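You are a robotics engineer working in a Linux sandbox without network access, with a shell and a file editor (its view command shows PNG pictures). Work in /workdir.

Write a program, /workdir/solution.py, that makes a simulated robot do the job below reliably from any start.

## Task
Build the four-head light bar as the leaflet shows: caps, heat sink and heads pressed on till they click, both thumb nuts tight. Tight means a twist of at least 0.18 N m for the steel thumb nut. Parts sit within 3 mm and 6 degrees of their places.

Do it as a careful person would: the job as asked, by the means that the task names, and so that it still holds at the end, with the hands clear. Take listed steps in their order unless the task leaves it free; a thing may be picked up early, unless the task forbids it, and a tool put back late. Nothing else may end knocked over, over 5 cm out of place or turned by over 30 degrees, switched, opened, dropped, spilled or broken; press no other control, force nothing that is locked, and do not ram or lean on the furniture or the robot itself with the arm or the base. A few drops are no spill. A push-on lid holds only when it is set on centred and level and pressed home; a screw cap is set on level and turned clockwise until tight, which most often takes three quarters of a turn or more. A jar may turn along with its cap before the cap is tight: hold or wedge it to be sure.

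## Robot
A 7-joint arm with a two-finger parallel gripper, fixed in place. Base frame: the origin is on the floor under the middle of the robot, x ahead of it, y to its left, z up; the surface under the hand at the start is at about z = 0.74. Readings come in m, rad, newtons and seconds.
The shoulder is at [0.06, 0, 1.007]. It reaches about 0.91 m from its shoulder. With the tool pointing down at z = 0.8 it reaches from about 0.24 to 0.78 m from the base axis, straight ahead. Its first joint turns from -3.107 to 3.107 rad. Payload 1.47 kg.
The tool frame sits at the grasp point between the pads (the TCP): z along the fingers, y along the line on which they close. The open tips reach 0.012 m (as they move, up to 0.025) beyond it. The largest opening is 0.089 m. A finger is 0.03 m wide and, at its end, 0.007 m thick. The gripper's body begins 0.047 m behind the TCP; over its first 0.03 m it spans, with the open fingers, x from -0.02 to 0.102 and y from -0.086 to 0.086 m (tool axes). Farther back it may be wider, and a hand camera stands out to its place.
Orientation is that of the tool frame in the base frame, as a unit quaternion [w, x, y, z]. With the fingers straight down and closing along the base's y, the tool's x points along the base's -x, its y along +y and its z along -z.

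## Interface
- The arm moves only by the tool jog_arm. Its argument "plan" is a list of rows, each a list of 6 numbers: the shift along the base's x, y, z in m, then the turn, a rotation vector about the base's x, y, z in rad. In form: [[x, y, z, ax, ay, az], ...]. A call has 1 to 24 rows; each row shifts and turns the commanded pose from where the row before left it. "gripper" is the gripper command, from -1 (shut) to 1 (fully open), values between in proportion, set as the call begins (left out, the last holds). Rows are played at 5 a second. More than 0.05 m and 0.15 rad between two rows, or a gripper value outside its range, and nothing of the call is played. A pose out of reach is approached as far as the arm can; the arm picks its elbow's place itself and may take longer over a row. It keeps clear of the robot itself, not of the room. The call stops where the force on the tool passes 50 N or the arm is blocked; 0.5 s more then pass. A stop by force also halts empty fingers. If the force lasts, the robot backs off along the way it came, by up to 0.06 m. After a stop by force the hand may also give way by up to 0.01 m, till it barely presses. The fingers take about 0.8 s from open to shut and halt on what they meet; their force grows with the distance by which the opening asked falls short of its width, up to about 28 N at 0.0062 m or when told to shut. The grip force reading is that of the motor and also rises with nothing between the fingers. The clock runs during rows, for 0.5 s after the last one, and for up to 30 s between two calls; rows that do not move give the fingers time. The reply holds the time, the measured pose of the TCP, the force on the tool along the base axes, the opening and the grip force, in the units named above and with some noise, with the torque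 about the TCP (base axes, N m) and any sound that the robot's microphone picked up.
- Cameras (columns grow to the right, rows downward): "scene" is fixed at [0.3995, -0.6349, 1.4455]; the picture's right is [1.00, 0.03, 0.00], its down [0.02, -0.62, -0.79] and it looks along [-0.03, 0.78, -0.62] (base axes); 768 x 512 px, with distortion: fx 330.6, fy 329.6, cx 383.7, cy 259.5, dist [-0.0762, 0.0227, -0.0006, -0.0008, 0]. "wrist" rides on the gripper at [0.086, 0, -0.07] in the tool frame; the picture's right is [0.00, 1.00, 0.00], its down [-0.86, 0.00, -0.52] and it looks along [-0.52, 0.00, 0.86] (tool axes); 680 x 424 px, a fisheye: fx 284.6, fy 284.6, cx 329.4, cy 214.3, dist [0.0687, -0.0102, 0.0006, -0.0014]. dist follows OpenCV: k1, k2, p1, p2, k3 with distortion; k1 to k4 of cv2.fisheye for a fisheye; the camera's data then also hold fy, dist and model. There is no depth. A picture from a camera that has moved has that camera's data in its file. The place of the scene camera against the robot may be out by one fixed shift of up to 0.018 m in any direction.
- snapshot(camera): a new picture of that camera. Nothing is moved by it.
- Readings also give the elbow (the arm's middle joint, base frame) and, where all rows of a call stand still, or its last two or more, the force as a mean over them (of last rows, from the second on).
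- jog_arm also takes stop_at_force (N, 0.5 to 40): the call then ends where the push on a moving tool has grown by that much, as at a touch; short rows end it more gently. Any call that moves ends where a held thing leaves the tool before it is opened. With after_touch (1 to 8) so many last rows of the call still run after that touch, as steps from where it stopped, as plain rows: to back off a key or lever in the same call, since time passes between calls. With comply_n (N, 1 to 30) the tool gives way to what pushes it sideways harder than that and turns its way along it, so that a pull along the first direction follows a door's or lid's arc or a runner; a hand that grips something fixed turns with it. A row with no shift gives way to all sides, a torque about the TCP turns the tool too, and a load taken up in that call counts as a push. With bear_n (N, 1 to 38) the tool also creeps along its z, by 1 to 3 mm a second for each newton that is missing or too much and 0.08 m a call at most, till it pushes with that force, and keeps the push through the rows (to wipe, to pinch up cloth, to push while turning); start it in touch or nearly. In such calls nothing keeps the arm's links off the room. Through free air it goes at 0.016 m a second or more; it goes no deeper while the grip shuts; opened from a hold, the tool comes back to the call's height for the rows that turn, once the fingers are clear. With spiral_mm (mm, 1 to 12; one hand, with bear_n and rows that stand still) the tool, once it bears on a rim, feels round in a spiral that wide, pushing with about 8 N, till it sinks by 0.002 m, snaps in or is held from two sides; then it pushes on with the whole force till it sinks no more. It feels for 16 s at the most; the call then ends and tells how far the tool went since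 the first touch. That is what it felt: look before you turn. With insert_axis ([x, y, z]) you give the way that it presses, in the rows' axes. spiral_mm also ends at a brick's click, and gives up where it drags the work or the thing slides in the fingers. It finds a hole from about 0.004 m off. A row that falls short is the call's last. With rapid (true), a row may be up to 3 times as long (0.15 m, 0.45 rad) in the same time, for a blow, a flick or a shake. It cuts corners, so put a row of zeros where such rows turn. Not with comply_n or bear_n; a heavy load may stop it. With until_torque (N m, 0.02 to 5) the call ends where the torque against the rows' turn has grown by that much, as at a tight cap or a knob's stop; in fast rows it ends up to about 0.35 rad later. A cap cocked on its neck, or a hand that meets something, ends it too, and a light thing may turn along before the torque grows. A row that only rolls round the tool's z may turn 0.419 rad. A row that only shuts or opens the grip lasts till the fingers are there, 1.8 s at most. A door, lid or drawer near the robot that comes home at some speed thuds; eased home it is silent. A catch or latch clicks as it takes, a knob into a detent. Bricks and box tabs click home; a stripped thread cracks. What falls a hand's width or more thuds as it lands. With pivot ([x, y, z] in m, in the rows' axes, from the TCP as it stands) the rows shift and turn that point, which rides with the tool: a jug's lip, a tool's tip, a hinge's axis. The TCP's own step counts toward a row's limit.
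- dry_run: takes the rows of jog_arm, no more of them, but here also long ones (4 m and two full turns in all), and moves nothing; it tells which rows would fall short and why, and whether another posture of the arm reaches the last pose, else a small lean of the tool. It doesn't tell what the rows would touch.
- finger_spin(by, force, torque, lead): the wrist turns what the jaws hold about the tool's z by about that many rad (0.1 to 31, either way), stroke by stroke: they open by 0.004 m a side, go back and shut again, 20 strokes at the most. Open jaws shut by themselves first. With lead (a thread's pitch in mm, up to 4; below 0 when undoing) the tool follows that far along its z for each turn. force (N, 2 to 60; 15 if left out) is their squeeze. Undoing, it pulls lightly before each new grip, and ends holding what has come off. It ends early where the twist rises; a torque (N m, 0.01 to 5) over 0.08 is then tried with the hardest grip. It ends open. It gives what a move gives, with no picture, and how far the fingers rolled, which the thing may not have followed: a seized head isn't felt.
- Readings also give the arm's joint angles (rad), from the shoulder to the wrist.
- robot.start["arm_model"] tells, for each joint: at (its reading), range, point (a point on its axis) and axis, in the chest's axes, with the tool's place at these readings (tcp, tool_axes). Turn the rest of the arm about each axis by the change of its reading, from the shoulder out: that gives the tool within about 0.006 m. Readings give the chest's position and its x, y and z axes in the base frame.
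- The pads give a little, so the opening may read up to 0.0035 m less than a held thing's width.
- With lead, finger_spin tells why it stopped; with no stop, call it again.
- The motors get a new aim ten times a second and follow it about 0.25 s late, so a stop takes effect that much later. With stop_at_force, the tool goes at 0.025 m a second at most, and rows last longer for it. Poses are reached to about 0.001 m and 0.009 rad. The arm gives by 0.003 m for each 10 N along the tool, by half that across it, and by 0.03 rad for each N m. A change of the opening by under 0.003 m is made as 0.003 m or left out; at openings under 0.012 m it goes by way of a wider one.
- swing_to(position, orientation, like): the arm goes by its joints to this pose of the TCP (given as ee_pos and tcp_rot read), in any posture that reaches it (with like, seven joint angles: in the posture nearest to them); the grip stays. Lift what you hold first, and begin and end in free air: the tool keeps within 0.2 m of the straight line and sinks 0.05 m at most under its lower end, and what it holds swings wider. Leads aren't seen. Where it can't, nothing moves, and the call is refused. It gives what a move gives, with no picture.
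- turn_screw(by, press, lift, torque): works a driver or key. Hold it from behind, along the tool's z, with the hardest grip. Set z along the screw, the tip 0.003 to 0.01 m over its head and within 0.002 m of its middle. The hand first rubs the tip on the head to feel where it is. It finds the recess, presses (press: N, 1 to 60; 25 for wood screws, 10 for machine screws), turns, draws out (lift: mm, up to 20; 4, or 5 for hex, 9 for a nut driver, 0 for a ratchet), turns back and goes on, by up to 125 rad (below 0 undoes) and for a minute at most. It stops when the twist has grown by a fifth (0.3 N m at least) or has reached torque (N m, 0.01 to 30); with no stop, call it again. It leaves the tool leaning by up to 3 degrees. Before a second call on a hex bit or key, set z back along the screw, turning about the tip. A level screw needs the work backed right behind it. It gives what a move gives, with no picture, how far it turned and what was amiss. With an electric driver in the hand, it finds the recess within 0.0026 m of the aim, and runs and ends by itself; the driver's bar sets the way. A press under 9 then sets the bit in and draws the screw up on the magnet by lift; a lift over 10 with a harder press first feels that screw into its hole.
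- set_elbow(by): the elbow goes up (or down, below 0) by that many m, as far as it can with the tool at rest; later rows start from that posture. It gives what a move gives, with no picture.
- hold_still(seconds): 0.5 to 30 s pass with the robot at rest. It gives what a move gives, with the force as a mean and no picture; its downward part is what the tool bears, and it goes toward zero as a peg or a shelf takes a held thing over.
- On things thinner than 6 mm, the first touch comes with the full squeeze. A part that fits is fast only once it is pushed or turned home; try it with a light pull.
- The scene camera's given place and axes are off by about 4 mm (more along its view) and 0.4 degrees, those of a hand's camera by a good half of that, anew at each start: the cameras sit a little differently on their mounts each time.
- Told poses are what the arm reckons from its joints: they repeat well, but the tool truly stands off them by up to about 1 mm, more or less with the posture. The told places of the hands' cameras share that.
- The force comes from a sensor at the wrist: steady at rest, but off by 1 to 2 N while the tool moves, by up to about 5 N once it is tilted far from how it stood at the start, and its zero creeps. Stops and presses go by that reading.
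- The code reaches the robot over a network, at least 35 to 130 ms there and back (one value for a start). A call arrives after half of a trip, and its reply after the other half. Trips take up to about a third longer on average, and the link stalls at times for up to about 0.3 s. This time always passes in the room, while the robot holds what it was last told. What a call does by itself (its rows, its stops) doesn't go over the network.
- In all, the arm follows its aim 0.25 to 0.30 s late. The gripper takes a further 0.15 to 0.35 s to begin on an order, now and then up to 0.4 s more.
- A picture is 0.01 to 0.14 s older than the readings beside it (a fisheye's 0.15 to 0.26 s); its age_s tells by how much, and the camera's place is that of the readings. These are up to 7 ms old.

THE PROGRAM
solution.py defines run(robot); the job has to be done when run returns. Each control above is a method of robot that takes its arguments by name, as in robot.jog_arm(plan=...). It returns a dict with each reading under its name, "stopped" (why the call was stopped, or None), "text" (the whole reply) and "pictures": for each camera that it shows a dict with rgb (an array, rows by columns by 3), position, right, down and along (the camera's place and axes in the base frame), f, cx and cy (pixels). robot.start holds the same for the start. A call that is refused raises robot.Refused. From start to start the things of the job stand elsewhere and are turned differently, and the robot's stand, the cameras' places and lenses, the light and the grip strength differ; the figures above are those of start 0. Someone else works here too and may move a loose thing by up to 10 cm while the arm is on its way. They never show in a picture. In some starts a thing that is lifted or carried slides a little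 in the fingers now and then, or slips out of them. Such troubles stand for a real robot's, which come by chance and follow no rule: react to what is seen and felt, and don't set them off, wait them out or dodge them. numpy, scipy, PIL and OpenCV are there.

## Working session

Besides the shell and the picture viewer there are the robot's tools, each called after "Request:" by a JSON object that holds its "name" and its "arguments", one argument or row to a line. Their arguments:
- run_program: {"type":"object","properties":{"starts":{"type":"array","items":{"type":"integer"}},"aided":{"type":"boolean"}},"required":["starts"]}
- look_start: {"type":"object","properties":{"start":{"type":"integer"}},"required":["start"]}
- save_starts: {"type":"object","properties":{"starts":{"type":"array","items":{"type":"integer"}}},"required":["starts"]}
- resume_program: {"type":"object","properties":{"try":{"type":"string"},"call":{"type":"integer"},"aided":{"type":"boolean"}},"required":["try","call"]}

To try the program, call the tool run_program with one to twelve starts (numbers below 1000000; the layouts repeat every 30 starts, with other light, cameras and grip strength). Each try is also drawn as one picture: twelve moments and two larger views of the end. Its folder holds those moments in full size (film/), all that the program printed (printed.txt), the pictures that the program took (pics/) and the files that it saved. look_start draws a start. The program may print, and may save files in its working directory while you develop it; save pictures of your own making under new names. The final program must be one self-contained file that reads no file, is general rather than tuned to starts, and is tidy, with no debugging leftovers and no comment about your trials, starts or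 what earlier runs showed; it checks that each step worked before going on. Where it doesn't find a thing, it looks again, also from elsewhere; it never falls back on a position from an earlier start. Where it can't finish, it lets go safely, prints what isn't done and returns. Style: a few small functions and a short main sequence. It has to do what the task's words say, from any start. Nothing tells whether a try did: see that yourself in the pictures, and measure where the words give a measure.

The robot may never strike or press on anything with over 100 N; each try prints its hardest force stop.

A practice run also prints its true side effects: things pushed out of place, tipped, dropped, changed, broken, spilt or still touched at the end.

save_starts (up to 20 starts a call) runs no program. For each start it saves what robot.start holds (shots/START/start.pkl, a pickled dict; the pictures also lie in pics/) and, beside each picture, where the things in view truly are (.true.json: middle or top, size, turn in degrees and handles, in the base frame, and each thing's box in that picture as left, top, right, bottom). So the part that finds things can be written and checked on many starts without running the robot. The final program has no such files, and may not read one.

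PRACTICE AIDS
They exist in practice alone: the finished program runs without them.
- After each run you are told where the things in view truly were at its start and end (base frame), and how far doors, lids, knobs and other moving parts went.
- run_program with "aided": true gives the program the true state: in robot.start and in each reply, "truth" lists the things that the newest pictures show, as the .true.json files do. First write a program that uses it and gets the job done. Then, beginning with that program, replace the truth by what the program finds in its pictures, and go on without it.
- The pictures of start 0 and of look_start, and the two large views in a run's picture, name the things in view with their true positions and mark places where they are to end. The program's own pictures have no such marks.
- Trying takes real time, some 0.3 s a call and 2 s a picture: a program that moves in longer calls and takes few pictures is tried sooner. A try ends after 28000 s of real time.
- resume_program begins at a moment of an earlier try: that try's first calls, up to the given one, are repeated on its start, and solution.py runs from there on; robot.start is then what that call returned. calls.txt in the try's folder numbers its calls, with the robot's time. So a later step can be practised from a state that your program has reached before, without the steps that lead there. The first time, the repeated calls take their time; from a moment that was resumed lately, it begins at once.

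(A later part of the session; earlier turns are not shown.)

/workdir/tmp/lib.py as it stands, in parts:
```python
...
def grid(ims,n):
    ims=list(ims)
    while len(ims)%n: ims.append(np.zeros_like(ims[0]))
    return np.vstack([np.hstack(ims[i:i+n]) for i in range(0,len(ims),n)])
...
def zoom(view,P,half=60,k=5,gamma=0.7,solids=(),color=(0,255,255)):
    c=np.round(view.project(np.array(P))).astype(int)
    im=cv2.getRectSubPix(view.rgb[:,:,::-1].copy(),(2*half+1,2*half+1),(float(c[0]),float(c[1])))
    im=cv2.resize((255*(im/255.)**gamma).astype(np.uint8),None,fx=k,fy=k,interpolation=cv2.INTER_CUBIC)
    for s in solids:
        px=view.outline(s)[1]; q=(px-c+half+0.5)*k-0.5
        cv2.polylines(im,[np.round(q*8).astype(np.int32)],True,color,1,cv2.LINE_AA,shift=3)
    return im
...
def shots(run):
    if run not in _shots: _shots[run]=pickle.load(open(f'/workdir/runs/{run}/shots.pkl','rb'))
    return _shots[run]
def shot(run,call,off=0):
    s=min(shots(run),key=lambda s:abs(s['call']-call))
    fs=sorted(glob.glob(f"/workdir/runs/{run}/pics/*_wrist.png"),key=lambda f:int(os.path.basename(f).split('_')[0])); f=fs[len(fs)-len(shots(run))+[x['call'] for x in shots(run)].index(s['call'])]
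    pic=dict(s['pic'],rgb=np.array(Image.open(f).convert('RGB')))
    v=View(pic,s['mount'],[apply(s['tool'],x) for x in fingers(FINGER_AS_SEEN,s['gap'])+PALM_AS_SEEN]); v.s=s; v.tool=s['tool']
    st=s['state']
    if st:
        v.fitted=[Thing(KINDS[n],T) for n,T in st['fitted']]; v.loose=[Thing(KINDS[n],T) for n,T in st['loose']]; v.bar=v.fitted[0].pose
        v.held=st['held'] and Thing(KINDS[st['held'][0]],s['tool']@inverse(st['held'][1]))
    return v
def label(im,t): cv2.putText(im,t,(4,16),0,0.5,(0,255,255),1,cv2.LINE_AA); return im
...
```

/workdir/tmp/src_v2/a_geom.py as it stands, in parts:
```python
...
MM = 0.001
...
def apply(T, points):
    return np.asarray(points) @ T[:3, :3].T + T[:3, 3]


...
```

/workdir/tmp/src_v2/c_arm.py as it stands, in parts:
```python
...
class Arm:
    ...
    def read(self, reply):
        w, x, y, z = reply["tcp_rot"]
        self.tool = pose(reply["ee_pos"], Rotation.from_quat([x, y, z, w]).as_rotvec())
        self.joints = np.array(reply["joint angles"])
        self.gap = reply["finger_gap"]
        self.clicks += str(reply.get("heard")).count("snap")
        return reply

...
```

Request:
{"name": "run_program", "arguments": {
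  "starts": [123,124,125,126,127,128,129,130,131,132,133,134],
  "aided": true
}}

```text
start 123: the program ran to its end; ended at 535 s after 374 calls; force stops 0; side effects: none; picture: runs/018_start123/film.png
truly, at the start (base frame, m): white spacer sleeve middle [0.494, 0.566, 0.754], turned 124.0 degrees; white spacer sleeve middle [0.421, 0.533, 0.754], turned 141.0 degrees; white spacer sleeve middle [0.414, 0.2, 0.754], turned -58.0 degrees; white spacer sleeve middle [0.433, -0.041, 0.754], turned 110.0 degrees; tilt motor middle [0.578, 0.537, 0.757], turned 0.0 degrees; tilt motor middle [0.442, 0.441, 0.757], turned -158.0 degrees; small control board middle [0.716, 0.502, 0.746], turned 159.0 degrees; long bar cover middle [0.747, 0.177, 0.776], turned -89.0 degrees; blue stud cap middle [0.434, 0.314, 0.747], turned 27.0 degrees; blue stud cap middle [0.506, -0.105, 0.747], turned -24.0 degrees; blue stud cap middle [0.489, 0.145, 0.747], turned 3.0 degrees; blue stud cap middle [0.794, -0.104, 0.747], turned -158.0 degrees; heat sink middle [0.438, 0.116, 0.749], turned 1.0 degrees; steel thumb nut middle [0.392, 0.361, 0.747], turned 124.0 degrees; steel thumb nut middle [0.487, 0.025, 0.747], turned 42.0 degrees; pixel head middle [0.582, -0.134, 0.765], turned -42.0 degrees
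truly, at the end (base frame, m): white spacer sleeve middle [0.494, 0.566, 0.754], turned 124.0 degrees; white spacer sleeve middle [0.615, 0.113, 0.794], turned 63.0 degrees; white spacer sleeve middle [0.646, 0.429, 0.747], turned -159.0 degrees; white spacer sleeve middle [0.562, 0.301, 0.787], turned 158.0 degrees; tilt motor middle [0.578, 0.537, 0.757], turned 0.0 degrees; tilt motor middle [0.606, 0.317, 0.802], turned -146.0 degrees; small control board middle [0.716, 0.502, 0.746], turned 159.0 degrees; long bar cover middle [0.747, 0.177, 0.776], turned -89.0 degrees; blue stud cap middle [0.434, 0.314, 0.747], turned 27.0 degrees; blue stud cap middle [0.546, -0.276, 0.747], turned -118.0 degrees; blue stud cap middle [0.489, 0.145, 0.747], turned 3.0 degrees; blue stud cap middle [0.794, -0.104, 0.747], turned -158.0 degrees; heat sink middle [0.474, -0.319, 0.749], turned -127.0 degrees; steel thumb nut middle [0.873, -0.154, 0.752], turned 2.0 degrees; pixel head middle [0.582, -0.134, 0.765], turned -42.0 degrees; pixel head middle [0.417, -0.161, 0.765], turned -32.0 degrees

start 124: the program ran to its end; ended at 470 s after 335 calls; force stops 0; side effects: lb head3 on the floor; picture: runs/018_start124/film.png
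truly, at the start (base frame, m): white spacer sleeve middle [0.363, -0.054, 0.754], turned 153.0 degrees; white spacer sleeve middle [0.425, 0.339, 0.754], turned -160.0 degrees; white spacer sleeve middle [0.43, -0.186, 0.754], turned 110.0 degrees; white spacer sleeve middle [0.349, 0.104, 0.754], turned 173.0 degrees; tilt motor middle [0.521, 0.381, 0.757], turned -2.0 degrees; tilt motor middle [0.638, 0.455, 0.757], turned -92.0 degrees; small control board middle [0.841, 0.307, 0.746], turned -88.0 degrees; long bar cover middle [0.708, 0.02, 0.776], turned -93.0 degrees; blue stud cap middle [0.43, -0.229, 0.747], turned -172.0 degrees; blue stud cap middle [0.366, 0.248, 0.747], turned -96.0 degrees; blue stud cap middle [0.388, -0.142, 0.747], turned -111.0 degrees; blue stud cap middle [0.381, 0.121, 0.747], turned 98.0 degrees; heat sink middle [0.421, 0.277, 0.749], turned -33.0 degrees; steel thumb nut middle [0.412, 0.044, 0.747], turned 171.0 degrees; steel thumb nut middle [0.391, -0.277, 0.747], turned -23.0 degrees; pixel head middle [0.633, -0.307, 0.765], turned 98.0 degrees
truly, at the end (base frame, m): white spacer sleeve middle [0.363, -0.054, 0.754], turned 153.0 degrees; white spacer sleeve middle [0.425, 0.339, 0.754], turned -160.0 degrees; white spacer sleeve middle [0.43, -0.186, 0.754], turned 110.0 degrees; white spacer sleeve middle [0.349, 0.104, 0.754], turned 173.0 degrees; tilt motor middle [0.535, 0.154, 0.797], turned 0.0 degrees; tilt motor middle [0.486, 0.575, 0.757], turned -121.0 degrees; small control board middle [0.841, 0.307, 0.746], turned -88.0 degrees; long bar cover middle [0.708, 0.02, 0.776], turned -93.0 degrees; blue stud cap middle [0.537, -0.385, 0.747], turned 57.0 degrees; blue stud cap middle [0.516, -0.048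, 0.787], turned -142.0 degrees; blue stud cap middle [0.491, -0.032, 0.787], turned -59.0 degrees; blue stud cap middle [0.517, -0.086, 0.787], turned 77.0 degrees; heat sink middle [0.582, 0.112, 0.789], turned -109.0 degrees; steel thumb nut middle [0.412, 0.044, 0.747], turned 171.0 degrees; steel thumb nut middle [0.391, -0.277, 0.747], turned -23.0 degrees; pixel head middle [0.633, -0.307, 0.765], turned 98.0 degrees

start 125: the program ran to its end; ended at 461 s after 323 calls; force stops 0; side effects: none; picture: runs/018_start125/film.png
truly, at the start (base frame, m): white spacer sleeve middle [0.481, 0.308, 0.754], turned 120.0 degrees; white spacer sleeve middle [0.48, 0.03, 0.754], turned 159.0 degrees; white spacer sleeve middle [0.446, -0.019, 0.754], turned 62.0 degrees; white spacer sleeve middle [0.555, -0.059, 0.754], turned -90.0 degrees; tilt motor middle [0.492, 0.428, 0.757], turned 40.0 degrees; tilt motor middle [0.74, 0.502, 0.757], turned -66.0 degrees; small control board middle [0.64, 0.45, 0.746], turned -152.0 degrees; long bar cover middle [0.806, 0.084, 0.776], turned -93.0 degrees; blue stud cap middle [0.61, 0.369, 0.747], turned 175.0 degrees; blue stud cap middle [0.507, -0.036, 0.747], turned 159.0 degrees; blue stud cap middle [0.592, -0.177, 0.747], turned -111.0 degrees; blue stud cap middle [0.552, -0.121, 0.747], turned -147.0 degrees; heat sink middle [0.467, 0.132, 0.749], turned 0.0 degrees; steel thumb nut middle [0.533, 0.039, 0.747], turned -118.0 degrees; steel thumb nut middle [0.509, -0.088, 0.747], turned -173.0 degrees; pixel head middle [0.649, -0.224, 0.765], turned -11.0 degrees
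truly, at the end (base frame, m): white spacer sleeve middle [0.481, 0.308, 0.754], turned 120.0 degrees; white spacer sleeve middle [0.48, 0.03, 0.754], turned 159.0 degrees; white spacer sleeve middle [0.446, -0.019, 0.754], turned 62.0 degrees; white spacer sleeve middle [0.555, -0.059, 0.754], turned -90.0 degrees; tilt motor middle [0.532, -0.406, 0.757], turned 136.0 degrees; tilt motor middle [0.74, 0.502, 0.757], turned -66.0 degrees; small control board middle [0.614, 0.444, 0.746], turned -169.0 degrees; long bar cover middle [0.635, 0.1, 0.812], turned -90.0 degrees; blue stud cap middle [0.61, 0.369, 0.747], turned 175.0 degrees; blue stud cap middle [0.507, -0.036, 0.747], turned 159.0 degrees; blue stud cap middle [0.592, -0.177, 0.747], turned -111.0 degrees; blue stud cap middle [0.552, -0.121, 0.747], turned -147.0 degrees; heat sink middle [0.63, -0.331, 0.752], turned -30.0 degrees; steel thumb nut middle [0.602, -0.108, 0.838], turned 59.0 degrees; steel thumb nut middle [0.632, 0.321, 0.84], turned -56.0 degrees; pixel head middle [0.65, -0.024, 0.862], turned -6.0 degrees

start 126: the program ran to its end; ended at 537 s after 370 calls; force stops 0; side effects: none; picture: runs/018_start126/film.png
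truly, at the start (base frame, m): white spacer sleeve middle [0.467, 0.405, 0.754], turned -5.0 degrees; white spacer sleeve middle [0.467, -0.193, 0.754], turned 100.0 degrees; white spacer sleeve middle [0.473, -0.107, 0.754], turned -2.0 degrees; white spacer sleeve middle [0.428, 0.098, 0.754], turned 13.0 degrees; tilt motor middle [0.579, 0.352, 0.757], turned 3.0 degrees; tilt motor middle [0.798, 0.263, 0.757], turned 174.0 degrees; small control board middle [0.542, 0.437, 0.746], turned 116.0 degrees; long bar cover middle [0.744, -0.044, 0.776], turned -89.0 degrees; blue stud cap middle [0.487, 0.006, 0.747], turned -9.0 degrees; blue stud cap middle [0.421, 0.024, 0.747], turned -91.0 degrees; blue stud cap middle [0.438, -0.257, 0.747], turned -139.0 degrees; heat sink middle [0.405, -0.042, 0.749], turned -114.0 degrees; steel thumb nut middle [0.467, 0.297, 0.747], turned -85.0 degrees; steel thumb nut middle [0.458, -0.041, 0.747], turned 91.0 degrees; pixel head middle [0.76, -0.438, 0.765], turned 116.0 degrees; pixel head middle [0.563, -0.256, 0.765], turned 3.0 degrees
truly, at the end (base frame, m): white spacer sleeve middle [0.633, 0.173, 0.794], turned -60.0 degrees; white spacer sleeve middle [0.542, -0.064, 0.794], turned 119.0 degrees; white spacer sleeve middle [0.473, -0.107, 0.754], turned -2.0 degrees; white spacer sleeve middle [0.538, 0.128, 0.787], turned 24.0 degrees; tilt motor middle [0.579, 0.352, 0.757], turned 3.0 degrees; tilt motor middle [0.466, 0.066, 0.758], turned -22.0 degrees; small control board middle [0.542, 0.437, 0.746], turned 116.0 degrees; long bar cover middle [0.744, -0.044, 0.776], turned -89.0 degrees; blue stud cap middle [0.483, 0.0, 0.747], turned -5.0 degrees; blue stud cap middle [0.421, 0.024, 0.747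], turned -91.0 degrees; blue stud cap middle [0.845, -0.218, 0.747], turned -24.0 degrees; steel thumb nut middle [0.529, 0.597, 0.752], turned 86.0 degrees; peg strip middle [0.48, 0.156, 0.748], turned -90.0 degrees

start 127: the program ran to its end; ended at 488 s after 331 calls; force stops 0; side effects: none; picture: runs/018_start127/film.png
truly, at the start (base frame, m): white spacer sleeve middle [0.242, 0.479, 0.754], turned 160.0 degrees; white spacer sleeve middle [0.399, 0.185, 0.76], turned 28.0 degrees; white spacer sleeve middle [0.262, 0.336, 0.754], turned 138.0 degrees; white spacer sleeve middle [0.213, 0.365, 0.754], turned 171.0 degrees; tilt motor middle [0.281, 0.726, 0.757], turned 98.0 degrees; tilt motor middle [0.188, 0.665, 0.757], turned -63.0 degrees; small control board middle [0.039, 0.549, 0.746], turned -108.0 degrees; long bar cover middle [0.548, 0.407, 0.776], turned -45.0 degrees; blue stud cap middle [0.52, 0.555, 0.747], turned -37.0 degrees; blue stud cap middle [0.643, -0.043, 0.747], turned -57.0 degrees; blue stud cap middle [0.425, 0.087, 0.747], turned -57.0 degrees; blue stud cap middle [0.67, 0.027, 0.747], turned 161.0 degrees; heat sink middle [0.464, 0.159, 0.749], turned 92.0 degrees; steel thumb nut middle [0.269, 0.521, 0.747], turned -157.0 degrees; steel thumb nut middle [0.723, 0.179, 0.747], turned 174.0 degrees; pixel head middle [0.863, 0.163, 0.765], turned 172.0 degrees
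truly, at the end (base frame, m): white spacer sleeve middle [0.262, 0.336, 0.754], turned 138.0 degrees; white spacer sleeve middle [0.213, 0.365, 0.754], turned 171.0 degrees; tilt motor middle [0.101, 0.706, 0.757], turned 96.0 degrees; tilt motor middle [0.377, 0.382, 0.797], turned -135.0 degrees; small control board middle [0.439, 0.296, 0.791], turned 127.0 degrees; long bar cover middle [0.548, 0.407, 0.776], turned -45.0 degrees; blue stud cap middle [0.214, 0.656, 0.747], turned 166.0 degrees; steel thumb nut middle [0.269, 0.521, 0.747], turned -157.0 degrees; steel thumb nut middle [0.723, 0.179, 0.747], turned 174.0 degrees; pixel head middle [0.863, 0.163, 0.765], turned 172.0 degrees; pixel head middle [0.846, -0.229, 0.765], turned 170.0 degrees; pixel head middle [0.858, 0.047, 0.765], turned -152.0 degrees; pixel head middle [0.56, 0.047, 0.765], turned 21.0 degrees

start 128: the program ran to its end; ended at 514 s after 345 calls; force stops 0; side effects: none; picture: runs/018_start128/film.png
truly, at the start (base frame, m): white spacer sleeve middle [0.4, 0.164, 0.754], turned 36.0 degrees; white spacer sleeve middle [0.121, 0.464, 0.754], turned 86.0 degrees; white spacer sleeve middle [0.136, 0.368, 0.754], turned 46.0 degrees; white spacer sleeve middle [0.272, 0.273, 0.754], turned 43.0 degrees; tilt motor middle [0.23, 0.778, 0.757], turned -56.0 degrees; tilt motor middle [0.09, 0.766, 0.757], turned -176.0 degrees; small control board middle [0.136, 0.599, 0.746], turned 120.0 degrees; long bar cover middle [0.47, 0.483, 0.776], turned -41.0 degrees; blue stud cap middle [0.155, 0.341, 0.747], turned -72.0 degrees; blue stud cap middle [0.651, 0.129, 0.747], turned 2.0 degrees; blue stud cap middle [0.396, 0.209, 0.747], turned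 98.0 degrees; blue stud cap middle [0.638, 0.455, 0.747], turned 64.0 degrees; heat sink middle [0.493, 0.144, 0.749], turned -131.0 degrees; steel thumb nut middle [0.083, 0.429, 0.747], turned 73.0 degrees; steel thumb nut middle [0.331, 0.29, 0.747], turned -19.0 degrees; pixel head middle [0.317, 0.203, 0.765], turned -159.0 degrees
truly, at the end (base frame, m): white spacer sleeve middle [0.4, 0.164, 0.754], turned 36.0 degrees; white spacer sleeve middle [0.121, 0.464, 0.754], turned 86.0 degrees; white spacer sleeve middle [0.136, 0.368, 0.754], turned 46.0 degrees; white spacer sleeve middle [0.272, 0.273, 0.754], turned 43.0 degrees; tilt motor middle [0.23, 0.778, 0.757], turned -56.0 degrees; tilt motor middle [0.081, 0.811, 0.762], turned 127.0 degrees; long bar cover middle [0.379, 0.379, 0.812], turned -45.0 degrees; blue stud cap middle [0.155, 0.341, 0.747], turned -72.0 degrees; blue stud cap middle [0.651, 0.129, 0.747], turned 2.0 degrees; blue stud cap middle [0.396, 0.209, 0.747], turned 98.0 degrees; blue stud cap middle [0.638, 0.455, 0.747], turned 64.0 degrees; heat sink middle [0.691, -0.014, 0.752], turned -1.0 degrees; steel thumb nut middle [0.474, 0.249, 0.838], turned 135.0 degrees; steel thumb nut middle [0.237, 0.511, 0.838], turned 173.0 degrees; pixel head middle [0.335, 0.185, 0.765], turned -164.0 degrees; pixel head middle [0.472, 0.324, 0.855], turned 177.0 degrees

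start 129: the program ran to its end; ended at 593 s after 405 calls; force stops 0; side effects: lb nut0 is still touched; picture: runs/018_start129/film.png
truly, at the start (base frame, m): white spacer sleeve middle [0.478, 0.467, 0.754], turned 36.0 degrees; white spacer sleeve middle [0.48, 0.538, 0.754], turned -88.0 degrees; white spacer sleeve middle [0.371, 0.104, 0.754], turned -46.0 degrees; white spacer sleeve middle [0.767, 0.318, 0.754], turned 106.0 degrees; tilt motor middle [0.396, 0.456, 0.757], turned 0.0 degrees; tilt motor middle [0.581, 0.639, 0.757], turned -27.0 degrees; small control board middle [0.57, 0.515, 0.746], turned -21.0 degrees; long bar cover middle [0.671, 0.194, 0.776], turned -91.0 degrees; blue stud cap middle [0.421, 0.098, 0.747], turned 110.0 degrees; blue stud cap middle [0.347, -0.05, 0.747], turned -75.0 degrees; blue stud cap middle [0.694, -0.067, 0.747], turned 18.0 degrees; blue stud cap middle [0.361, -0.212, 0.747], turned 178.0 degrees; heat sink middle [0.375, 0.003, 0.749], turned -170.0 degrees; steel thumb nut middle [0.361, 0.188, 0.747], turned -125.0 degrees; steel thumb nut middle [0.37, 0.321, 0.747], turned 84.0 degrees; pixel head middle [0.648, -0.326, 0.765], turned -147.0 degrees
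truly, at the end (base frame, m): white spacer sleeve middle [0.579, 0.082, 0.794], turned -69.0 degrees; white spacer sleeve middle [0.526, 0.279, 0.787], turned 16.0 degrees; white spacer sleeve middle [0.561, 0.108, 0.794], turned -77.0 degrees; white spacer sleeve middle [0.767, 0.318, 0.754], turned 106.0 degrees; tilt motor middle [0.448, 0.263, 0.765], turned -84.0 degrees; tilt motor middle [0.581, 0.639, 0.757], turned -27.0 degrees; small control board middle [0.57, 0.515, 0.746], turned -21.0 degrees; long bar cover middle [0.671, 0.194, 0.776], turned -91.0 degrees; blue stud cap middle [0.421, 0.098, 0.747], turned 110.0 degrees; blue stud cap middle [0.347, -0.05, 0.747], turned -75.0 degrees; blue stud cap middle [0.694, -0.067, 0.747], turned 18.0 degrees; blue stud cap middle [0.514, -0.366, 0.747], turned 18.0 degrees; heat sink middle [0.665, -0.115, 0.749], turned 178.0 degrees; steel thumb nut middle [0.663, -0.28, 0.753], turned -101.0 degrees; pixel head middle [0.648, -0.326, 0.765], turned -146.0 degrees; pixel head middle [0.597, -0.093, 0.765], turned 6.0 degrees

start 130: the program ran to its end; ended at 521 s after 340 calls; force stops 0; side effects: none; picture: runs/018_start130/film.png
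truly, at the start (base frame, m): white spacer sleeve middle [0.362, 0.165, 0.754], turned -61.0 degrees; white spacer sleeve middle [0.355, 0.269, 0.754], turned -13.0 degrees; white spacer sleeve middle [0.396, 0.375, 0.754], turned -83.0 degrees; white spacer sleeve middle [0.355, 0.303, 0.754], turned -29.0 degrees; tilt motor middle [0.444, 0.506, 0.757], turned -175.0 degrees; tilt motor middle [0.454, 0.605, 0.757], turned -155.0 degrees; small control board middle [0.615, 0.587, 0.746], turned 163.0 degrees; long bar cover middle [0.708, 0.206, 0.776], turned -90.0 degrees; blue stud cap middle [0.446, 0.191, 0.747], turned 15.0 degrees; blue stud cap middle [0.445, 0.008, 0.747], turned -138.0 degrees; blue stud cap middle [0.387, 0.088, 0.747], turned -27.0 degrees; blue stud cap middle [0.439, -0.235, 0.747], turned -77.0 degrees; heat sink middle [0.533, -0.116, 0.749], turned 67.0 degrees; steel thumb nut middle [0.43, 0.065, 0.747], turned 121.0 degrees; steel thumb nut middle [0.406, 0.146, 0.747], turned 169.0 degrees; pixel head middle [0.657, -0.308, 0.765], turned 58.0 degrees
truly, at the end (base frame, m): white spacer sleeve middle [0.362, 0.165, 0.754], turned -61.0 degrees; white spacer sleeve middle [0.355, 0.269, 0.754], turned -13.0 degrees; white spacer sleeve middle [0.396, 0.375, 0.754], turned -83.0 degrees; white spacer sleeve middle [0.355, 0.303, 0.754], turned -29.0 degrees; tilt motor middle [0.535, 0.304, 0.797], turned -180.0 degrees; tilt motor middle [0.56, -0.334, 0.757], turned 146.0 degrees; small control board middle [0.517, 0.213, 0.797], turned -94.0 degrees; long bar cover middle [0.708, 0.206, 0.776], turned -90.0 degrees; blue stud cap middle [0.482, -0.104, 0.748], turned 121.0 degrees; blue stud cap middle [0.521,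 0.304, 0.816], turned -9.0 degrees; blue stud cap middle [0.621, 0.133, 0.747], turned -55.0 degrees; heat sink middle [0.521, 0.174, 0.792], turned 91.0 degrees; steel thumb nut middle [0.43, 0.065, 0.747], turned 121.0 degrees; steel thumb nut middle [0.406, 0.146, 0.747], turned 169.0 degrees; pixel head middle [0.668, -0.451, 0.765], turned 4.0 degrees; pixel head middle [0.634, -0.228, 0.765], turned -91.0 degrees

start 131: the program ran to its end; ended at 447 s after 323 calls; force stops 0; side effects: none; picture: runs/018_start131/film.png
truly, at the start (base frame, m): white spacer sleeve middle [0.428, 0.12, 0.754], turned -115.0 degrees; white spacer sleeve middle [0.467, 0.178, 0.754], turned -134.0 degrees; white spacer sleeve middle [0.822, 0.375, 0.754], turned 176.0 degrees; white spacer sleeve middle [0.41, 0.36, 0.754], turned 35.0 degrees; tilt motor middle [0.456, 0.564, 0.757], turned 36.0 degrees; tilt motor middle [0.548, 0.602, 0.757], turned -90.0 degrees; long bar cover middle [0.717, 0.234, 0.776], turned -89.0 degrees; blue stud cap middle [0.472, 0.081, 0.747], turned -136.0 degrees; blue stud cap middle [0.473, 0.129, 0.747], turned -42.0 degrees; blue stud cap middle [0.51, 0.202, 0.747], turned -110.0 degrees; blue stud cap middle [0.529, -0.064, 0.747], turned 129.0 degrees; heat sink middle [0.406, 0.43, 0.749], turned -176.0 degrees; steel thumb nut middle [0.473, 0.021, 0.747], turned 98.0 degrees; steel thumb nut middle [0.431, 0.224, 0.747], turned 5.0 degrees; pixel head middle [0.647, -0.216, 0.765], turned 147.0 degrees; pixel head middle [0.783, -0.216, 0.765], turned 169.0 degrees
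truly, at the end (base frame, m): white spacer sleeve middle [0.428, 0.12, 0.754], turned -115.0 degrees; white spacer sleeve middle [0.467, 0.178, 0.754], turned -134.0 degrees; white spacer sleeve middle [0.822, 0.375, 0.754], turned 176.0 degrees; white spacer sleeve middle [0.41, 0.36, 0.754], turned 35.0 degrees; tilt motor middle [0.49, -0.247, 0.757], turned 150.0 degrees; tilt motor middle [0.548, 0.602, 0.757], turned -90.0 degrees; small control board middle [0.636, 0.54, 0.746], turned 179.0 degrees; long bar cover middle [0.586, 0.2, 0.812], turned -90.0 degrees; blue stud cap middle [0.472, 0.081, 0.747], turned -136.0 degrees; blue stud cap middle [0.473, 0.129, 0.747], turned -42.0 degrees; blue stud cap middle [0.51, 0.202, 0.747], turned -110.0 degrees; blue stud cap middle [0.529, -0.064, 0.747], turned 129.0 degrees; heat sink middle [0.626, -0.186, 0.749], turned 71.0 degrees; steel thumb nut middle [0.608, -0.025, 0.838], turned -61.0 degrees; steel thumb nut middle [0.623, 0.404, 0.838], turned -31.0 degrees; pixel head middle [0.753, 0.175, 0.765], turned 4.0 degrees

start 132: the program ran to its end; ended at 502 s after 359 calls; force stops 0; side effects: none; picture: runs/018_start132/film.png
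truly, at the start (base frame, m): white spacer sleeve middle [0.276, 0.225, 0.754], turned -161.0 degrees; white spacer sleeve middle [0.44, 0.279, 0.754], turned 101.0 degrees; white spacer sleeve middle [0.281, -0.041, 0.754], turned -174.0 degrees; white spacer sleeve middle [0.68, 0.047, 0.754], turned 51.0 degrees; tilt motor middle [0.649, 0.413, 0.757], turned -1.0 degrees; tilt motor middle [0.397, 0.408, 0.757], turned -157.0 degrees; small control board middle [0.539, 0.322, 0.746], turned -4.0 degrees; long bar cover middle [0.571, 0.005, 0.776], turned -91.0 degrees; blue stud cap middle [0.268, -0.303, 0.747], turned -25.0 degrees; blue stud cap middle [0.337, -0.017, 0.747], turned -37.0 degrees; blue stud cap middle [0.263, 0.079, 0.747], turned -100.0 degrees; blue stud cap middle [0.418, -0.368, 0.747], turned -55.0 degrees; heat sink middle [0.346, -0.131, 0.749], turned -49.0 degrees; steel thumb nut middle [0.248, -0.206, 0.747], turned -52.0 degrees; steel thumb nut middle [0.335, 0.26, 0.747], turned 40.0 degrees; pixel head middle [0.322, -0.223, 0.765], turned 90.0 degrees
truly, at the end (base frame, m): white spacer sleeve middle [0.44, 0.083, 0.787], turned 103.0 degrees; white spacer sleeve middle [0.281, -0.041, 0.754], turned -174.0 degrees; white spacer sleeve middle [0.534, 0.063, 0.801], turned -78.0 degrees; tilt motor middle [0.649, 0.413, 0.757], turned -1.0 degrees; small control board middle [0.539, 0.322, 0.746], turned -4.0 degrees; long bar cover middle [0.571, 0.005, 0.776], turned -91.0 degrees; blue stud cap middle [0.337, -0.017, 0.747], turned -37.0 degrees; blue stud cap middle [0.263, 0.079, 0.747], turned -100.0 degrees; blue stud cap middle [0.326, -0.5, 0.747], turned 39.0 degrees; heat sink middle [0.353, -0.585, 0.752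], turned -53.0 degrees; steel thumb nut middle [0.38, -0.44, 0.752], turned 39.0 degrees; steel thumb nut middle [0.393, 0.494, 0.747], turned 1.0 degrees; pixel head middle [0.707, -0.272, 0.765], turned 70.0 degrees; pixel head middle [0.49, -0.393, 0.765], turned 143.0 degrees; pixel head middle [0.579, -0.39, 0.765], turned -175.0 degrees

start 133: the program ran to its end; ended at 490 s after 331 calls; force stops 0; side effects: none; picture: runs/018_start133/film.png
truly, at the start (base frame, m): white spacer sleeve middle [0.385, 0.157, 0.754], turned -99.0 degrees; white spacer sleeve middle [0.36, 0.2, 0.754], turned -101.0 degrees; white spacer sleeve middle [0.383, 0.346, 0.754], turned -95.0 degrees; white spacer sleeve middle [0.395, 0.068, 0.754], turned -65.0 degrees; tilt motor middle [0.675, 0.471, 0.757], turned 122.0 degrees; tilt motor middle [0.407, 0.621, 0.757], turned -177.0 degrees; small control board middle [0.466, 0.486, 0.746], turned -17.0 degrees; long bar cover middle [0.674, 0.165, 0.776], turned -86.0 degrees; blue stud cap middle [0.419, 0.142, 0.747], turned 57.0 degrees; blue stud cap middle [0.395, 0.441, 0.747], turned 84.0 degrees; blue stud cap middle [0.398, -0.163, 0.747], turned 15.0 degrees; blue stud cap middle [0.442, 0.03, 0.747], turned 5.0 degrees; heat sink middle [0.371, -0.076, 0.749], turned 72.0 degrees; steel thumb nut middle [0.36, 0.021, 0.747], turned 77.0 degrees; steel thumb nut middle [0.339, 0.291, 0.747], turned -10.0 degrees; pixel head middle [0.671, -0.246, 0.765], turned -173.0 degrees
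truly, at the end (base frame, m): white spacer sleeve middle [0.385, 0.157, 0.754], turned -99.0 degrees; white spacer sleeve middle [0.36, 0.2, 0.754], turned -101.0 degrees; white spacer sleeve middle [0.383, 0.346, 0.754], turned -95.0 degrees; white spacer sleeve middle [0.395, 0.068, 0.754], turned -65.0 degrees; tilt motor middle [0.675, 0.471, 0.757], turned 122.0 degrees; tilt motor middle [0.535, 0.047, 0.797], turned 180.0 degrees; small control board middle [0.525, 0.135, 0.792], turned -85.0 degrees; long bar cover middle [0.674, 0.165, 0.776], turned -86.0 degrees; blue stud cap middle [0.474, -0.023, 0.747], turned 91.0 degrees; blue stud cap middle [0.419, -0.108, 0.747], turned 22.0 degrees; heat sink middle [0.544, 0.177, 0.794], turned 130.0 degrees; steel thumb nut middle [0.36, 0.021, 0.747], turned 77.0 degrees; steel thumb nut middle [0.339, 0.291, 0.747], turned -10.0 degrees; pixel head middle [0.671, -0.246, 0.765], turned -173.0 degrees; pixel head middle [0.713, -0.438, 0.765], turned 56.0 degrees; pixel head middle [0.68, -0.146, 0.765], turned 105.0 degrees

start 134: the program ran to its end; ended at 437 s after 309 calls; force stops 0; side effects: lb motor0 on the floor; lb board on the floor; picture: runs/018_start134/film.png
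truly, at the start (base frame, m): white spacer sleeve middle [0.504, 0.415, 0.754], turned 43.0 degrees; white spacer sleeve middle [0.358, 0.33, 0.754], turned 93.0 degrees; white spacer sleeve middle [0.457, -0.055, 0.754], turned 51.0 degrees; white spacer sleeve middle [0.545, 0.32, 0.754], turned -29.0 degrees; tilt motor middle [0.816, 0.311, 0.757], turned 143.0 degrees; tilt motor middle [0.634, 0.529, 0.757], turned -49.0 degrees; small control board middle [0.616, 0.371, 0.746], turned 25.0 degrees; long bar cover middle [0.675, 0.05, 0.776], turned -90.0 degrees; blue stud cap middle [0.428, 0.396, 0.747], turned -162.0 degrees; blue stud cap middle [0.352, 0.046, 0.747], turned 40.0 degrees; blue stud cap middle [0.729, -0.234, 0.747], turned -98.0 degrees; heat sink middle [0.38, 0.154, 0.749], turned -74.0 degrees; steel thumb nut middle [0.357, -0.101, 0.747], turned -132.0 degrees; steel thumb nut middle [0.394, 0.276, 0.747], turned 15.0 degrees; pixel head middle [0.836, -0.245, 0.765], turned 107.0 degrees; pixel head middle [0.55, -0.261, 0.765], turned -35.0 degrees
truly, at the end (base frame, m): white spacer sleeve middle [0.504, 0.415, 0.754], turned 43.0 degrees; white spacer sleeve middle [0.358, 0.33, 0.754], turned 93.0 degrees; white spacer sleeve middle [0.457, -0.055, 0.754], turned 51.0 degrees; white spacer sleeve middle [0.545, 0.32, 0.754], turned -29.0 degrees; tilt motor middle [0.634, 0.529, 0.757], turned -49.0 degrees; long bar cover middle [0.536, 0.051, 0.812], turned -90.0 degrees; blue stud cap middle [0.428, 0.396, 0.747], turned -162.0 degrees; blue stud cap middle [0.352, 0.046, 0.747], turned 40.0 degrees; blue stud cap middle [0.764, 0.088, 0.747], turned 136.0 degrees; blue stud cap middle [0.729, -0.234, 0.747], turned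 -98.0 degrees; heat sink middle [0.512, 0.558, 0.749], turned 50.0 degrees; pixel head middle [0.836, -0.245, 0.765], turned 107.0 degrees; pixel head middle [0.441, 0.016, 0.765], turned 91.0 degrees
```

```bash
cd /workdir; for d in runs/018_*; do echo "== $d"; grep -E "DROP|PRESS|TROUBLE|ROW|TOUR|seed" $d/log.txt | cut -d' ' -f1,3- | cut -c1-120 | sed 's/\.0,/,/g; s/\.0\]/]/'; done
```

```text
== runs/018_start123
#0 seed 123 /workdir/runs/018_start123
#46 PRESS 0 4 [0.04, -0.1, -0.04] 0
#51 PRESS 0 32 [0.74, -0.2, 0.16] 0
#56 PRESS 0.028 4 [0.34, -0.3, 0.15] 28.1
#61 PRESS 0.028 32 [0.94, -0.5, 0.25] 23.7
#66 PRESS 0.038 4 [0.34, 0.3, -0.06] 38
#92 DROP sleeve | 83 92 | [-154, 39, 47] 90 -172
#118 DROP sleeve | 109 118 | [87, 29, 54] 0 63
#143 DROP sleeve | 134 143 | [-101, -24, 47] 90 158
#167 DROP motor | 158 167 | [-117, 20, 62] 90 -146
#200 DROP cap | 191 200 | [476, -40, 7] 88 -118
#233 DROP thumb nut | 224 233 | [603, -148, 12] 90 -128
#257 ROW 233 257
#288 DROP heat sink | 279 288 | [519, -112, 9] 180 -127
#312 DROP lost head
#344 DROP thumb nut | 335 344 | [354, 287, 12] 90 2
#374 TOUR 344 374
== runs/018_start124
#0 seed 124 /workdir/runs/018_start124
#88 TROUBLE bar board no grasp
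#116 DROP cap | 107 116 | [135, -18, 46] 0 77
#143 DROP cap | 134 143 | [97, -19, 46] 0 -142
#170 DROP cap | 161 170 | [97, -19, 46] 0 -142
#197 DROP heat sink | 188 197 | [-63, 46, 48] 180 -109
#221 ROW 197 221
#253 DROP motor | 244 253 | [-526, -50, 16] 0 -121
#274 DROP lost head
#305 DROP cap | 296 305 | [434, 2, 6] 88 57
#335 TOUR 305 335
== runs/018_start125
#0 seed 125 /workdir/runs/018_start125
#89 DROP thumb nut | 80 89 | [-221, -3, 99] 29 -56
#114 DROP head | 105 114 | [127, 16, 122] 25 3
#140 DROP thumb nut | 131 140 | [204, -29, 97] 0 64
#166 DROP head | 157 166 | [180, -16, 123] 27 -98
#194 DROP head | 185 194 | [124, 15, 121] 21 -6
#218 ROW 194 218
#250 DROP heat sink | 241 250 | [431, -5, 11] 90 -30
#260 TROUBLE tip board the fingers didn't get hold of the board
#293 DROP motor | 284 293 | [506, -103, 16] 180 136
#323 TOUR 293 323
== runs/018_start126
#0 seed 126 /workdir/runs/018_start126
#46 PRESS 0 4 [0.08, -0.31, 0.01] 0
#51 PRESS 0 32 [0.78, 0.49, 0.11] 0
#56 PRESS 0.028 4 [-0.02, -0.71, 0.39] 28.1
#61 PRESS 0.028 32 [0.38, -0.51, 0.19] 26.6
#66 PRESS 0.038 4 [-0.22, -0.51, 0.18] 38.1
#93 DROP sleeve | 84 93 | [-78, -47, 47] 90 24
#117 DROP sleeve | 108 117 | [-123, 48, 54] 0 -60
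#142 DROP sleeve | 133 142 | [114, -43, 54] 0 119
#167 DROP motor | 158 167 | [-16, -119, 18] 175 -22
#198 DROP cap | 189 198 | [534, -89, 7] 0 176
#231 DROP thumb nut | 222 231 | [-547, -56, 12] 90 86
#255 ROW 231 255
#286 DROP heat sink | 277 286 | [368, -86, 9] 180 -126
#310 DROP lost head
#340 DROP thumb nut | 331 340 | [429, 176, 7] 0 -64
#370 TOUR 340 370
== runs/018_start127
#0 seed 127 /workdir/runs/018_start127
#88 DROP board | 79 88 | [-0, -18, 50] 171 128
#114 DROP cap | 105 114 | [102, -27, 46] 0 -24
#141 DROP cap | 132 141 | [123, -34, 46] 0 -152
#168 DROP cap | 159 168 | [-136, -23, 46] 0 -23
#193 DROP heat sink | 184 193 | [23, 1, 66] 89 -137
#217 ROW 193 217
#248 DROP motor | 239 248 | [-528, 35, 16] 0 96
#269 DROP lost head
#301 DROP cap | 292 301 | [-412, 80, 6] 87 166
#331 TOUR 301 331
== runs/018_start128
#0 seed 128 /workdir/runs/018_start128
#116 DROP thumb nut | 107 116 | [161, -24, 98] 180 135
#141 DROP head | 132 141 | [107, -167, 25] 0 -164
#167 DROP thumb nut | 158 167 | [-192, -6, 98] 0 173
#191 DROP head | 182 191 | [107, -167, 25] 0 -164
#197 TROUBLE bar head something is in the hand's way
#222 ROW 197 222
#252 DROP heat sink | 243 252 | [499, -57, 12] 90 -1
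#283 DROP board | 274 283 | [-454, -152, 6] 0 -174
#315 DROP motor | 306 315 | [-515, 97, 22] 90 127
#345 TOUR 315 345
== runs/018_start129
#0 seed 129 /workdir/runs/018_start129
#76 PRESS 0 4 [-0.15, -0.13, -0.01] 0
#81 PRESS 0 32 [0.75, -1.13, -0.41] 0
#86 PRESS 0.028 4 [-0.15, 0.07, 0.08] 28.1
#91 PRESS 0.028 32 [0.75, 0.47, -0.22] 28.3
#96 PRESS 0.038 4 [0.45, -0.13, -0.33] 38.4
#124 DROP sleeve | 115 124 | [92, 26, 54] 0 -77
#149 DROP sleeve | 140 149 | [-83, -9, 47] 90 9
#175 DROP sleeve | 166 175 | [118, 44, 54] 0 -69
#199 DROP motor | 190 199 | [-63, -87, 25] 24 -84
#232 DROP cap | 223 232 | [566, -21, 7] 88 18
#265 DROP thumb nut | 256 265 | [480, 128, 13] 90 -101
#289 ROW 265 289
#320 DROP heat sink | 311 320 | [315, 130, 9] 0 178
#344 DROP lost head
#375 DROP thumb nut | 366 375 | [480, 128, 13] 90 -101
#405 TOUR 375 405
== runs/018_start130
#0 seed 130 /workdir/runs/018_start130
#85 DROP board | 76 85 | [-12, -21, 57] 15 -95
#112 DROP cap | 103 112 | [69, 85, 7] 0 -55
#138 DROP cap | 129 138 | [-102, -14, 76] 0 -9
#164 DROP cap | 155 164 | [-102, -14, 76] 0 -9
#190 DROP heat sink | 181 190 | [28, -15, 52] 16 91
#214 ROW 190 214
#246 DROP motor | 237 246 | [536, 24, 17] 0 146
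#278 DROP head | 269 278 | [653, 132, 25] 90 4
#310 DROP cap | 301 310 | [305, -54, 8] 146 121
#340 TOUR 310 340
== runs/018_start131
#0 seed 131 /workdir/runs/018_start131
#89 DROP thumb nut | 80 89 | [-204, 39, 98] 180 -31
#114 DROP head | 105 114 | [25, 169, 25] 180 4
#141 DROP thumb nut | 132 141 | [225, 24, 98] 0 -61
#165 DROP head | 156 165 | [25, 169, 25] 180 4
#192 DROP head | 183 192 | [25, 169, 25] 180 4
#216 ROW 192 216
#248 DROP heat sink | 239 248 | [386, 42, 9] 0 71
#260 TROUBLE tip board the fingers didn't get hold of the board
#293 DROP motor | 284 293 | [447, -94, 17] 180 150
#323 TOUR 293 323
== runs/018_start132
#0 seed 132 /workdir/runs/018_start132
#46 PRESS 0 4 [-0.15, -0.64, -10.31] 0
#51 PRESS 0 32 [-0.05, -0.04, -20.21] 0
#56 PRESS 0.028 4 [0.85, -0.24, -10.72] 27.9
#61 PRESS 0.028 32 [-0.15, -0.24, -20.12] 27.9
#66 PRESS 0.038 4 [0.35, -0.04, -10.33] 38.1
#95 DROP sleeve | 86 95 | [127, -21, 53] 0 156
#120 DROP sleeve | 111 120 | [-82, 5, 46] 90 103
#145 DROP sleeve | 136 145 | [-82, 5, 46] 90 103
#172 DROP motor | 163 172 | [83, 12, 61] 90 171
#205 DROP cap | 196 205 | [501, -109, 6] 88 39
#238 DROP thumb nut | 229 238 | [441, -55, 11] 90 39
#262 ROW 238 262
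#295 DROP heat sink | 286 295 | [586, -83, 11] 90 -53
#298 TROUBLE tip head the head is no longer where it was
#329 DROP thumb nut | 320 329 | [-493, -42, 6] 0 1
#359 TOUR 329 359
== runs/018_start133
#0 seed 133 /workdir/runs/018_start133
#106 DROP board | 97 106 | [17, -10, 53] 0 -80
#133 DROP cap | 124 133 | [173, -62, 6] 88 91
#161 DROP cap | 152 161 | [172, 29, 46] 88 2
#186 DROP cap | 177 186 | [156, 71, 6] 0 116
#211 DROP heat sink | 202 211 | [-27, 8, 53] 57 130
#235 ROW 211 235
#245 TROUBLE tip motor the fingers didn't get hold of the motor
#269 DROP lost head
#301 DROP cap | 292 301 | [258, -117, 6] 180 22
#331 TOUR 301 331
== runs/018_start134
#0 seed 134 /workdir/runs/018_start134
#85 DROP thumb nut | 76 85 | [335, 85, 6] 0 -109
#102 DROP lost head
#127 DROP thumb nut | 118 127 | [197, -18, 97] 0 -36
#145 DROP lost head
#163 DROP lost head
#187 ROW 163 187
#219 DROP heat sink | 210 219 | [-508, -23, 8] 180 50
#249 DROP board | 240 249 | [-613, -393, -735] 180 -165
#279 DROP motor | 270 279 | [-663, -425, -724] 180 118
#309 TOUR 279 309
```

```bash
cd /workdir; cat > tmp/drops.py <<'E'
import re
def drops():
    out=[]
    for d in sorted(glob.glob('/workdir/runs/018_*')):
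        run=os.path.basename(d); seen=set()
        for l in open(d+'/log.txt'):
            m=re.search(r'DROP (.*?) \| (\d+) (\d+) \| (\[.*?\]) (\S+) (\S+)',l)
            if m and m[4] not in seen and eval(m[4])[2]>0:
                seen.add(m[4]); out.append(dict(run=run,kind=m[1],first=int(m[2]),last=int(m[3]),at=np.array(eval(m[4])),tilt=float(m[5]),yaw=float(m[6])))
    return out
def between(run,a,b): return [shot(run,s['call']) for s in shots(run) if a<s['call']<=b]
def span(run,tag):
    m=re.search(tag+r' (\d+) (\d+)',open(f'/workdir/runs/{run}/log.txt').read()); return between(run,int(m[1]),int(m[2]))
E
cat > tmp/e4.py <<'E'
exec(open('/workdir/tmp/lib.py').read()); exec(open('/workdir/tmp/drops.py').read())
kinds=sys.argv[1].split(','); half=int(sys.argv[2]); k=int(sys.argv[3]); n=int(sys.argv[4])
ims=[]
for d in drops():
    if d['kind'] in kinds and (d['tilt']>5 or d['at'][2]>35):
        vs=between(d['run'],d['first'],d['last'])
        for v in vs[:n]: ims.append(label(zoom(v,apply(v.bar,d['at']*MM),half=half,k=k),f"{d['run'][-3:]} {d['tilt']:.0f}"))
cv2.imwrite('tmp/l.png',grid(ims,1500//ims[0].shape[1]//n*n))
E
python tmp/e4.py sleeve,cap 40 3 2; head -3 runs/018_start132/log.txt | cut -c1-900
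```

```text
#0 0s/0 seed 132 /workdir/runs/018_start132
#39 49s/142 stock leaflet [-63, 400] (0.56, 0.87); peg strip [-105, -105] (0.78, 0.59); cover [-4, 137] (0.68, 0.53); thumb nut [-260, -101] (0.83, 0.98); motor [-412, 213] (0.8, 0.96); motor [-408, -38] (0.79, 0.97); thumb nut [207, -187] (0.77, 0.95); sleeve [-226, -159] (0.71, 0.97); sleeve [41, -154] (0.69, 0.99); head [273, 271] (0.82, 0.84); heat sink [132, -89] (0.69, 0.96); sleeve [-47, 245] (0.77, 0.87); head [391, 143] (0.71, 0.9); cap [-79, -172] (0.65, 0.94); head [302, 51] (0.72, 0.83); cap [17, -98] (0.71, 0.81); cap [369, -17] (0.76, 0.75); head [224, -113] (0.6, 0.9); sleeve [-279, 5] (0.7, 0.78); cap [304, -167] (0.65, 0.76); board [-322, 103] (0.59, 0.73)
#39 49s/142 === checkpoint 0Traceback (most recent call last):
  File "/workdir/tmp/e4.py", line 6, in <module>
    vs=between(d['run'],d['first'],d['last'])
  File "<string>", line 11, in between
  File "<string>", line 60, in shot
KeyError: 'junk'
```

View /workdir/tmp/l.png

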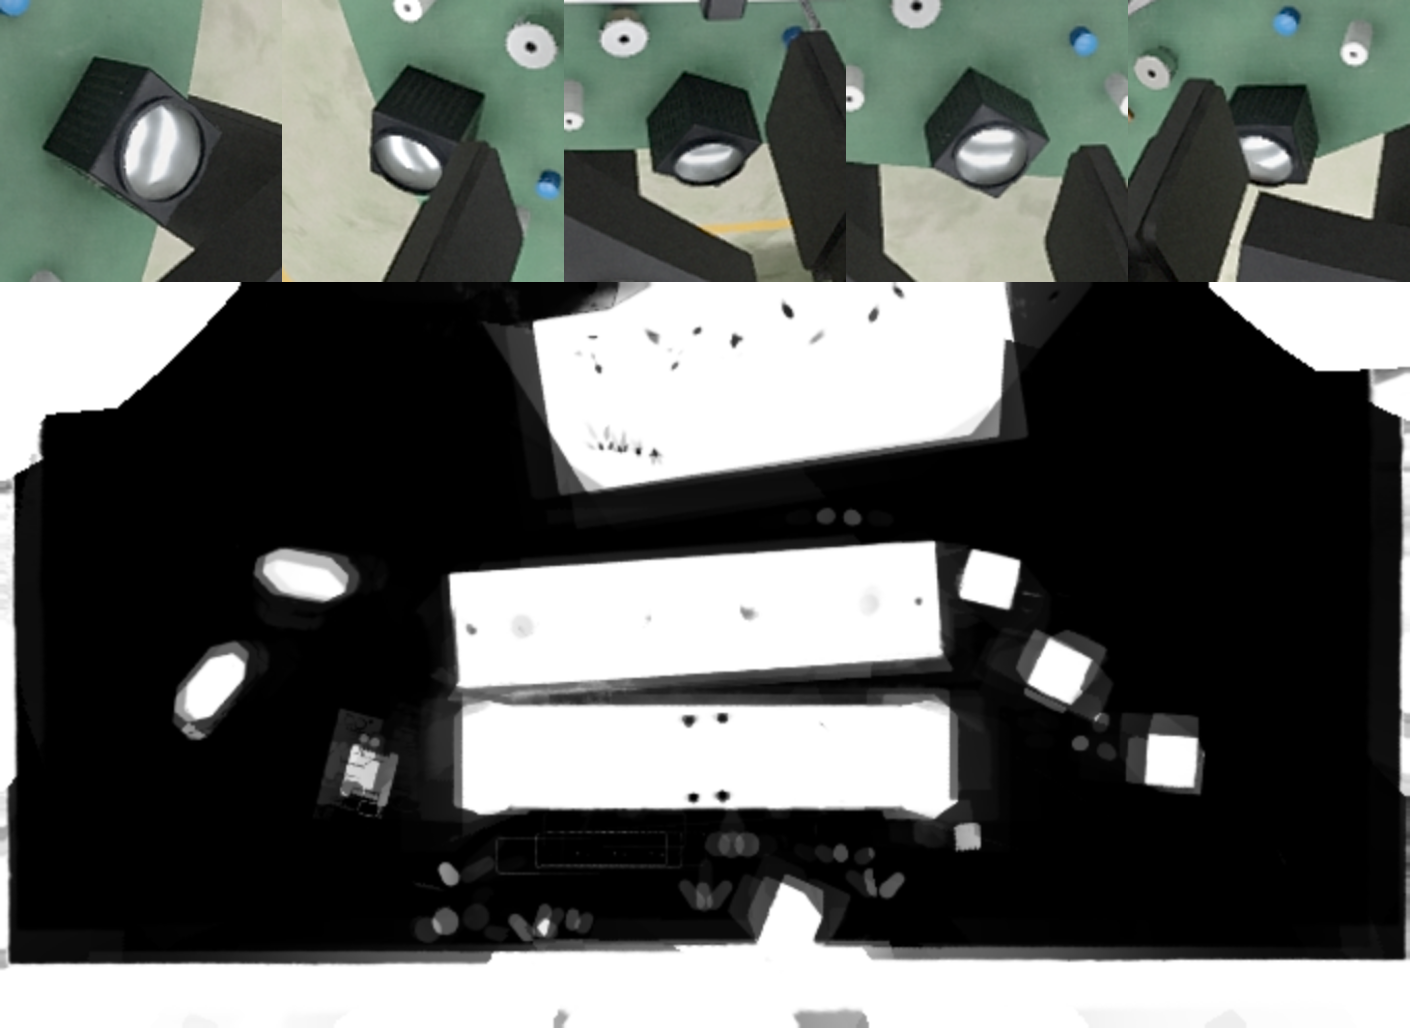

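```bash
cd /workdir; sed -i "s/v.loose=\[Thing(KINDS\[n\],T) for n,T in st\['loose'\]\]/v.loose=[Thing(KINDS[n],T) for n,T in st['loose'] if n in KINDS]/" tmp/lib.py; python tmp/e4.py sleeve,cap 40 3 2
```

```text
(no output)
```

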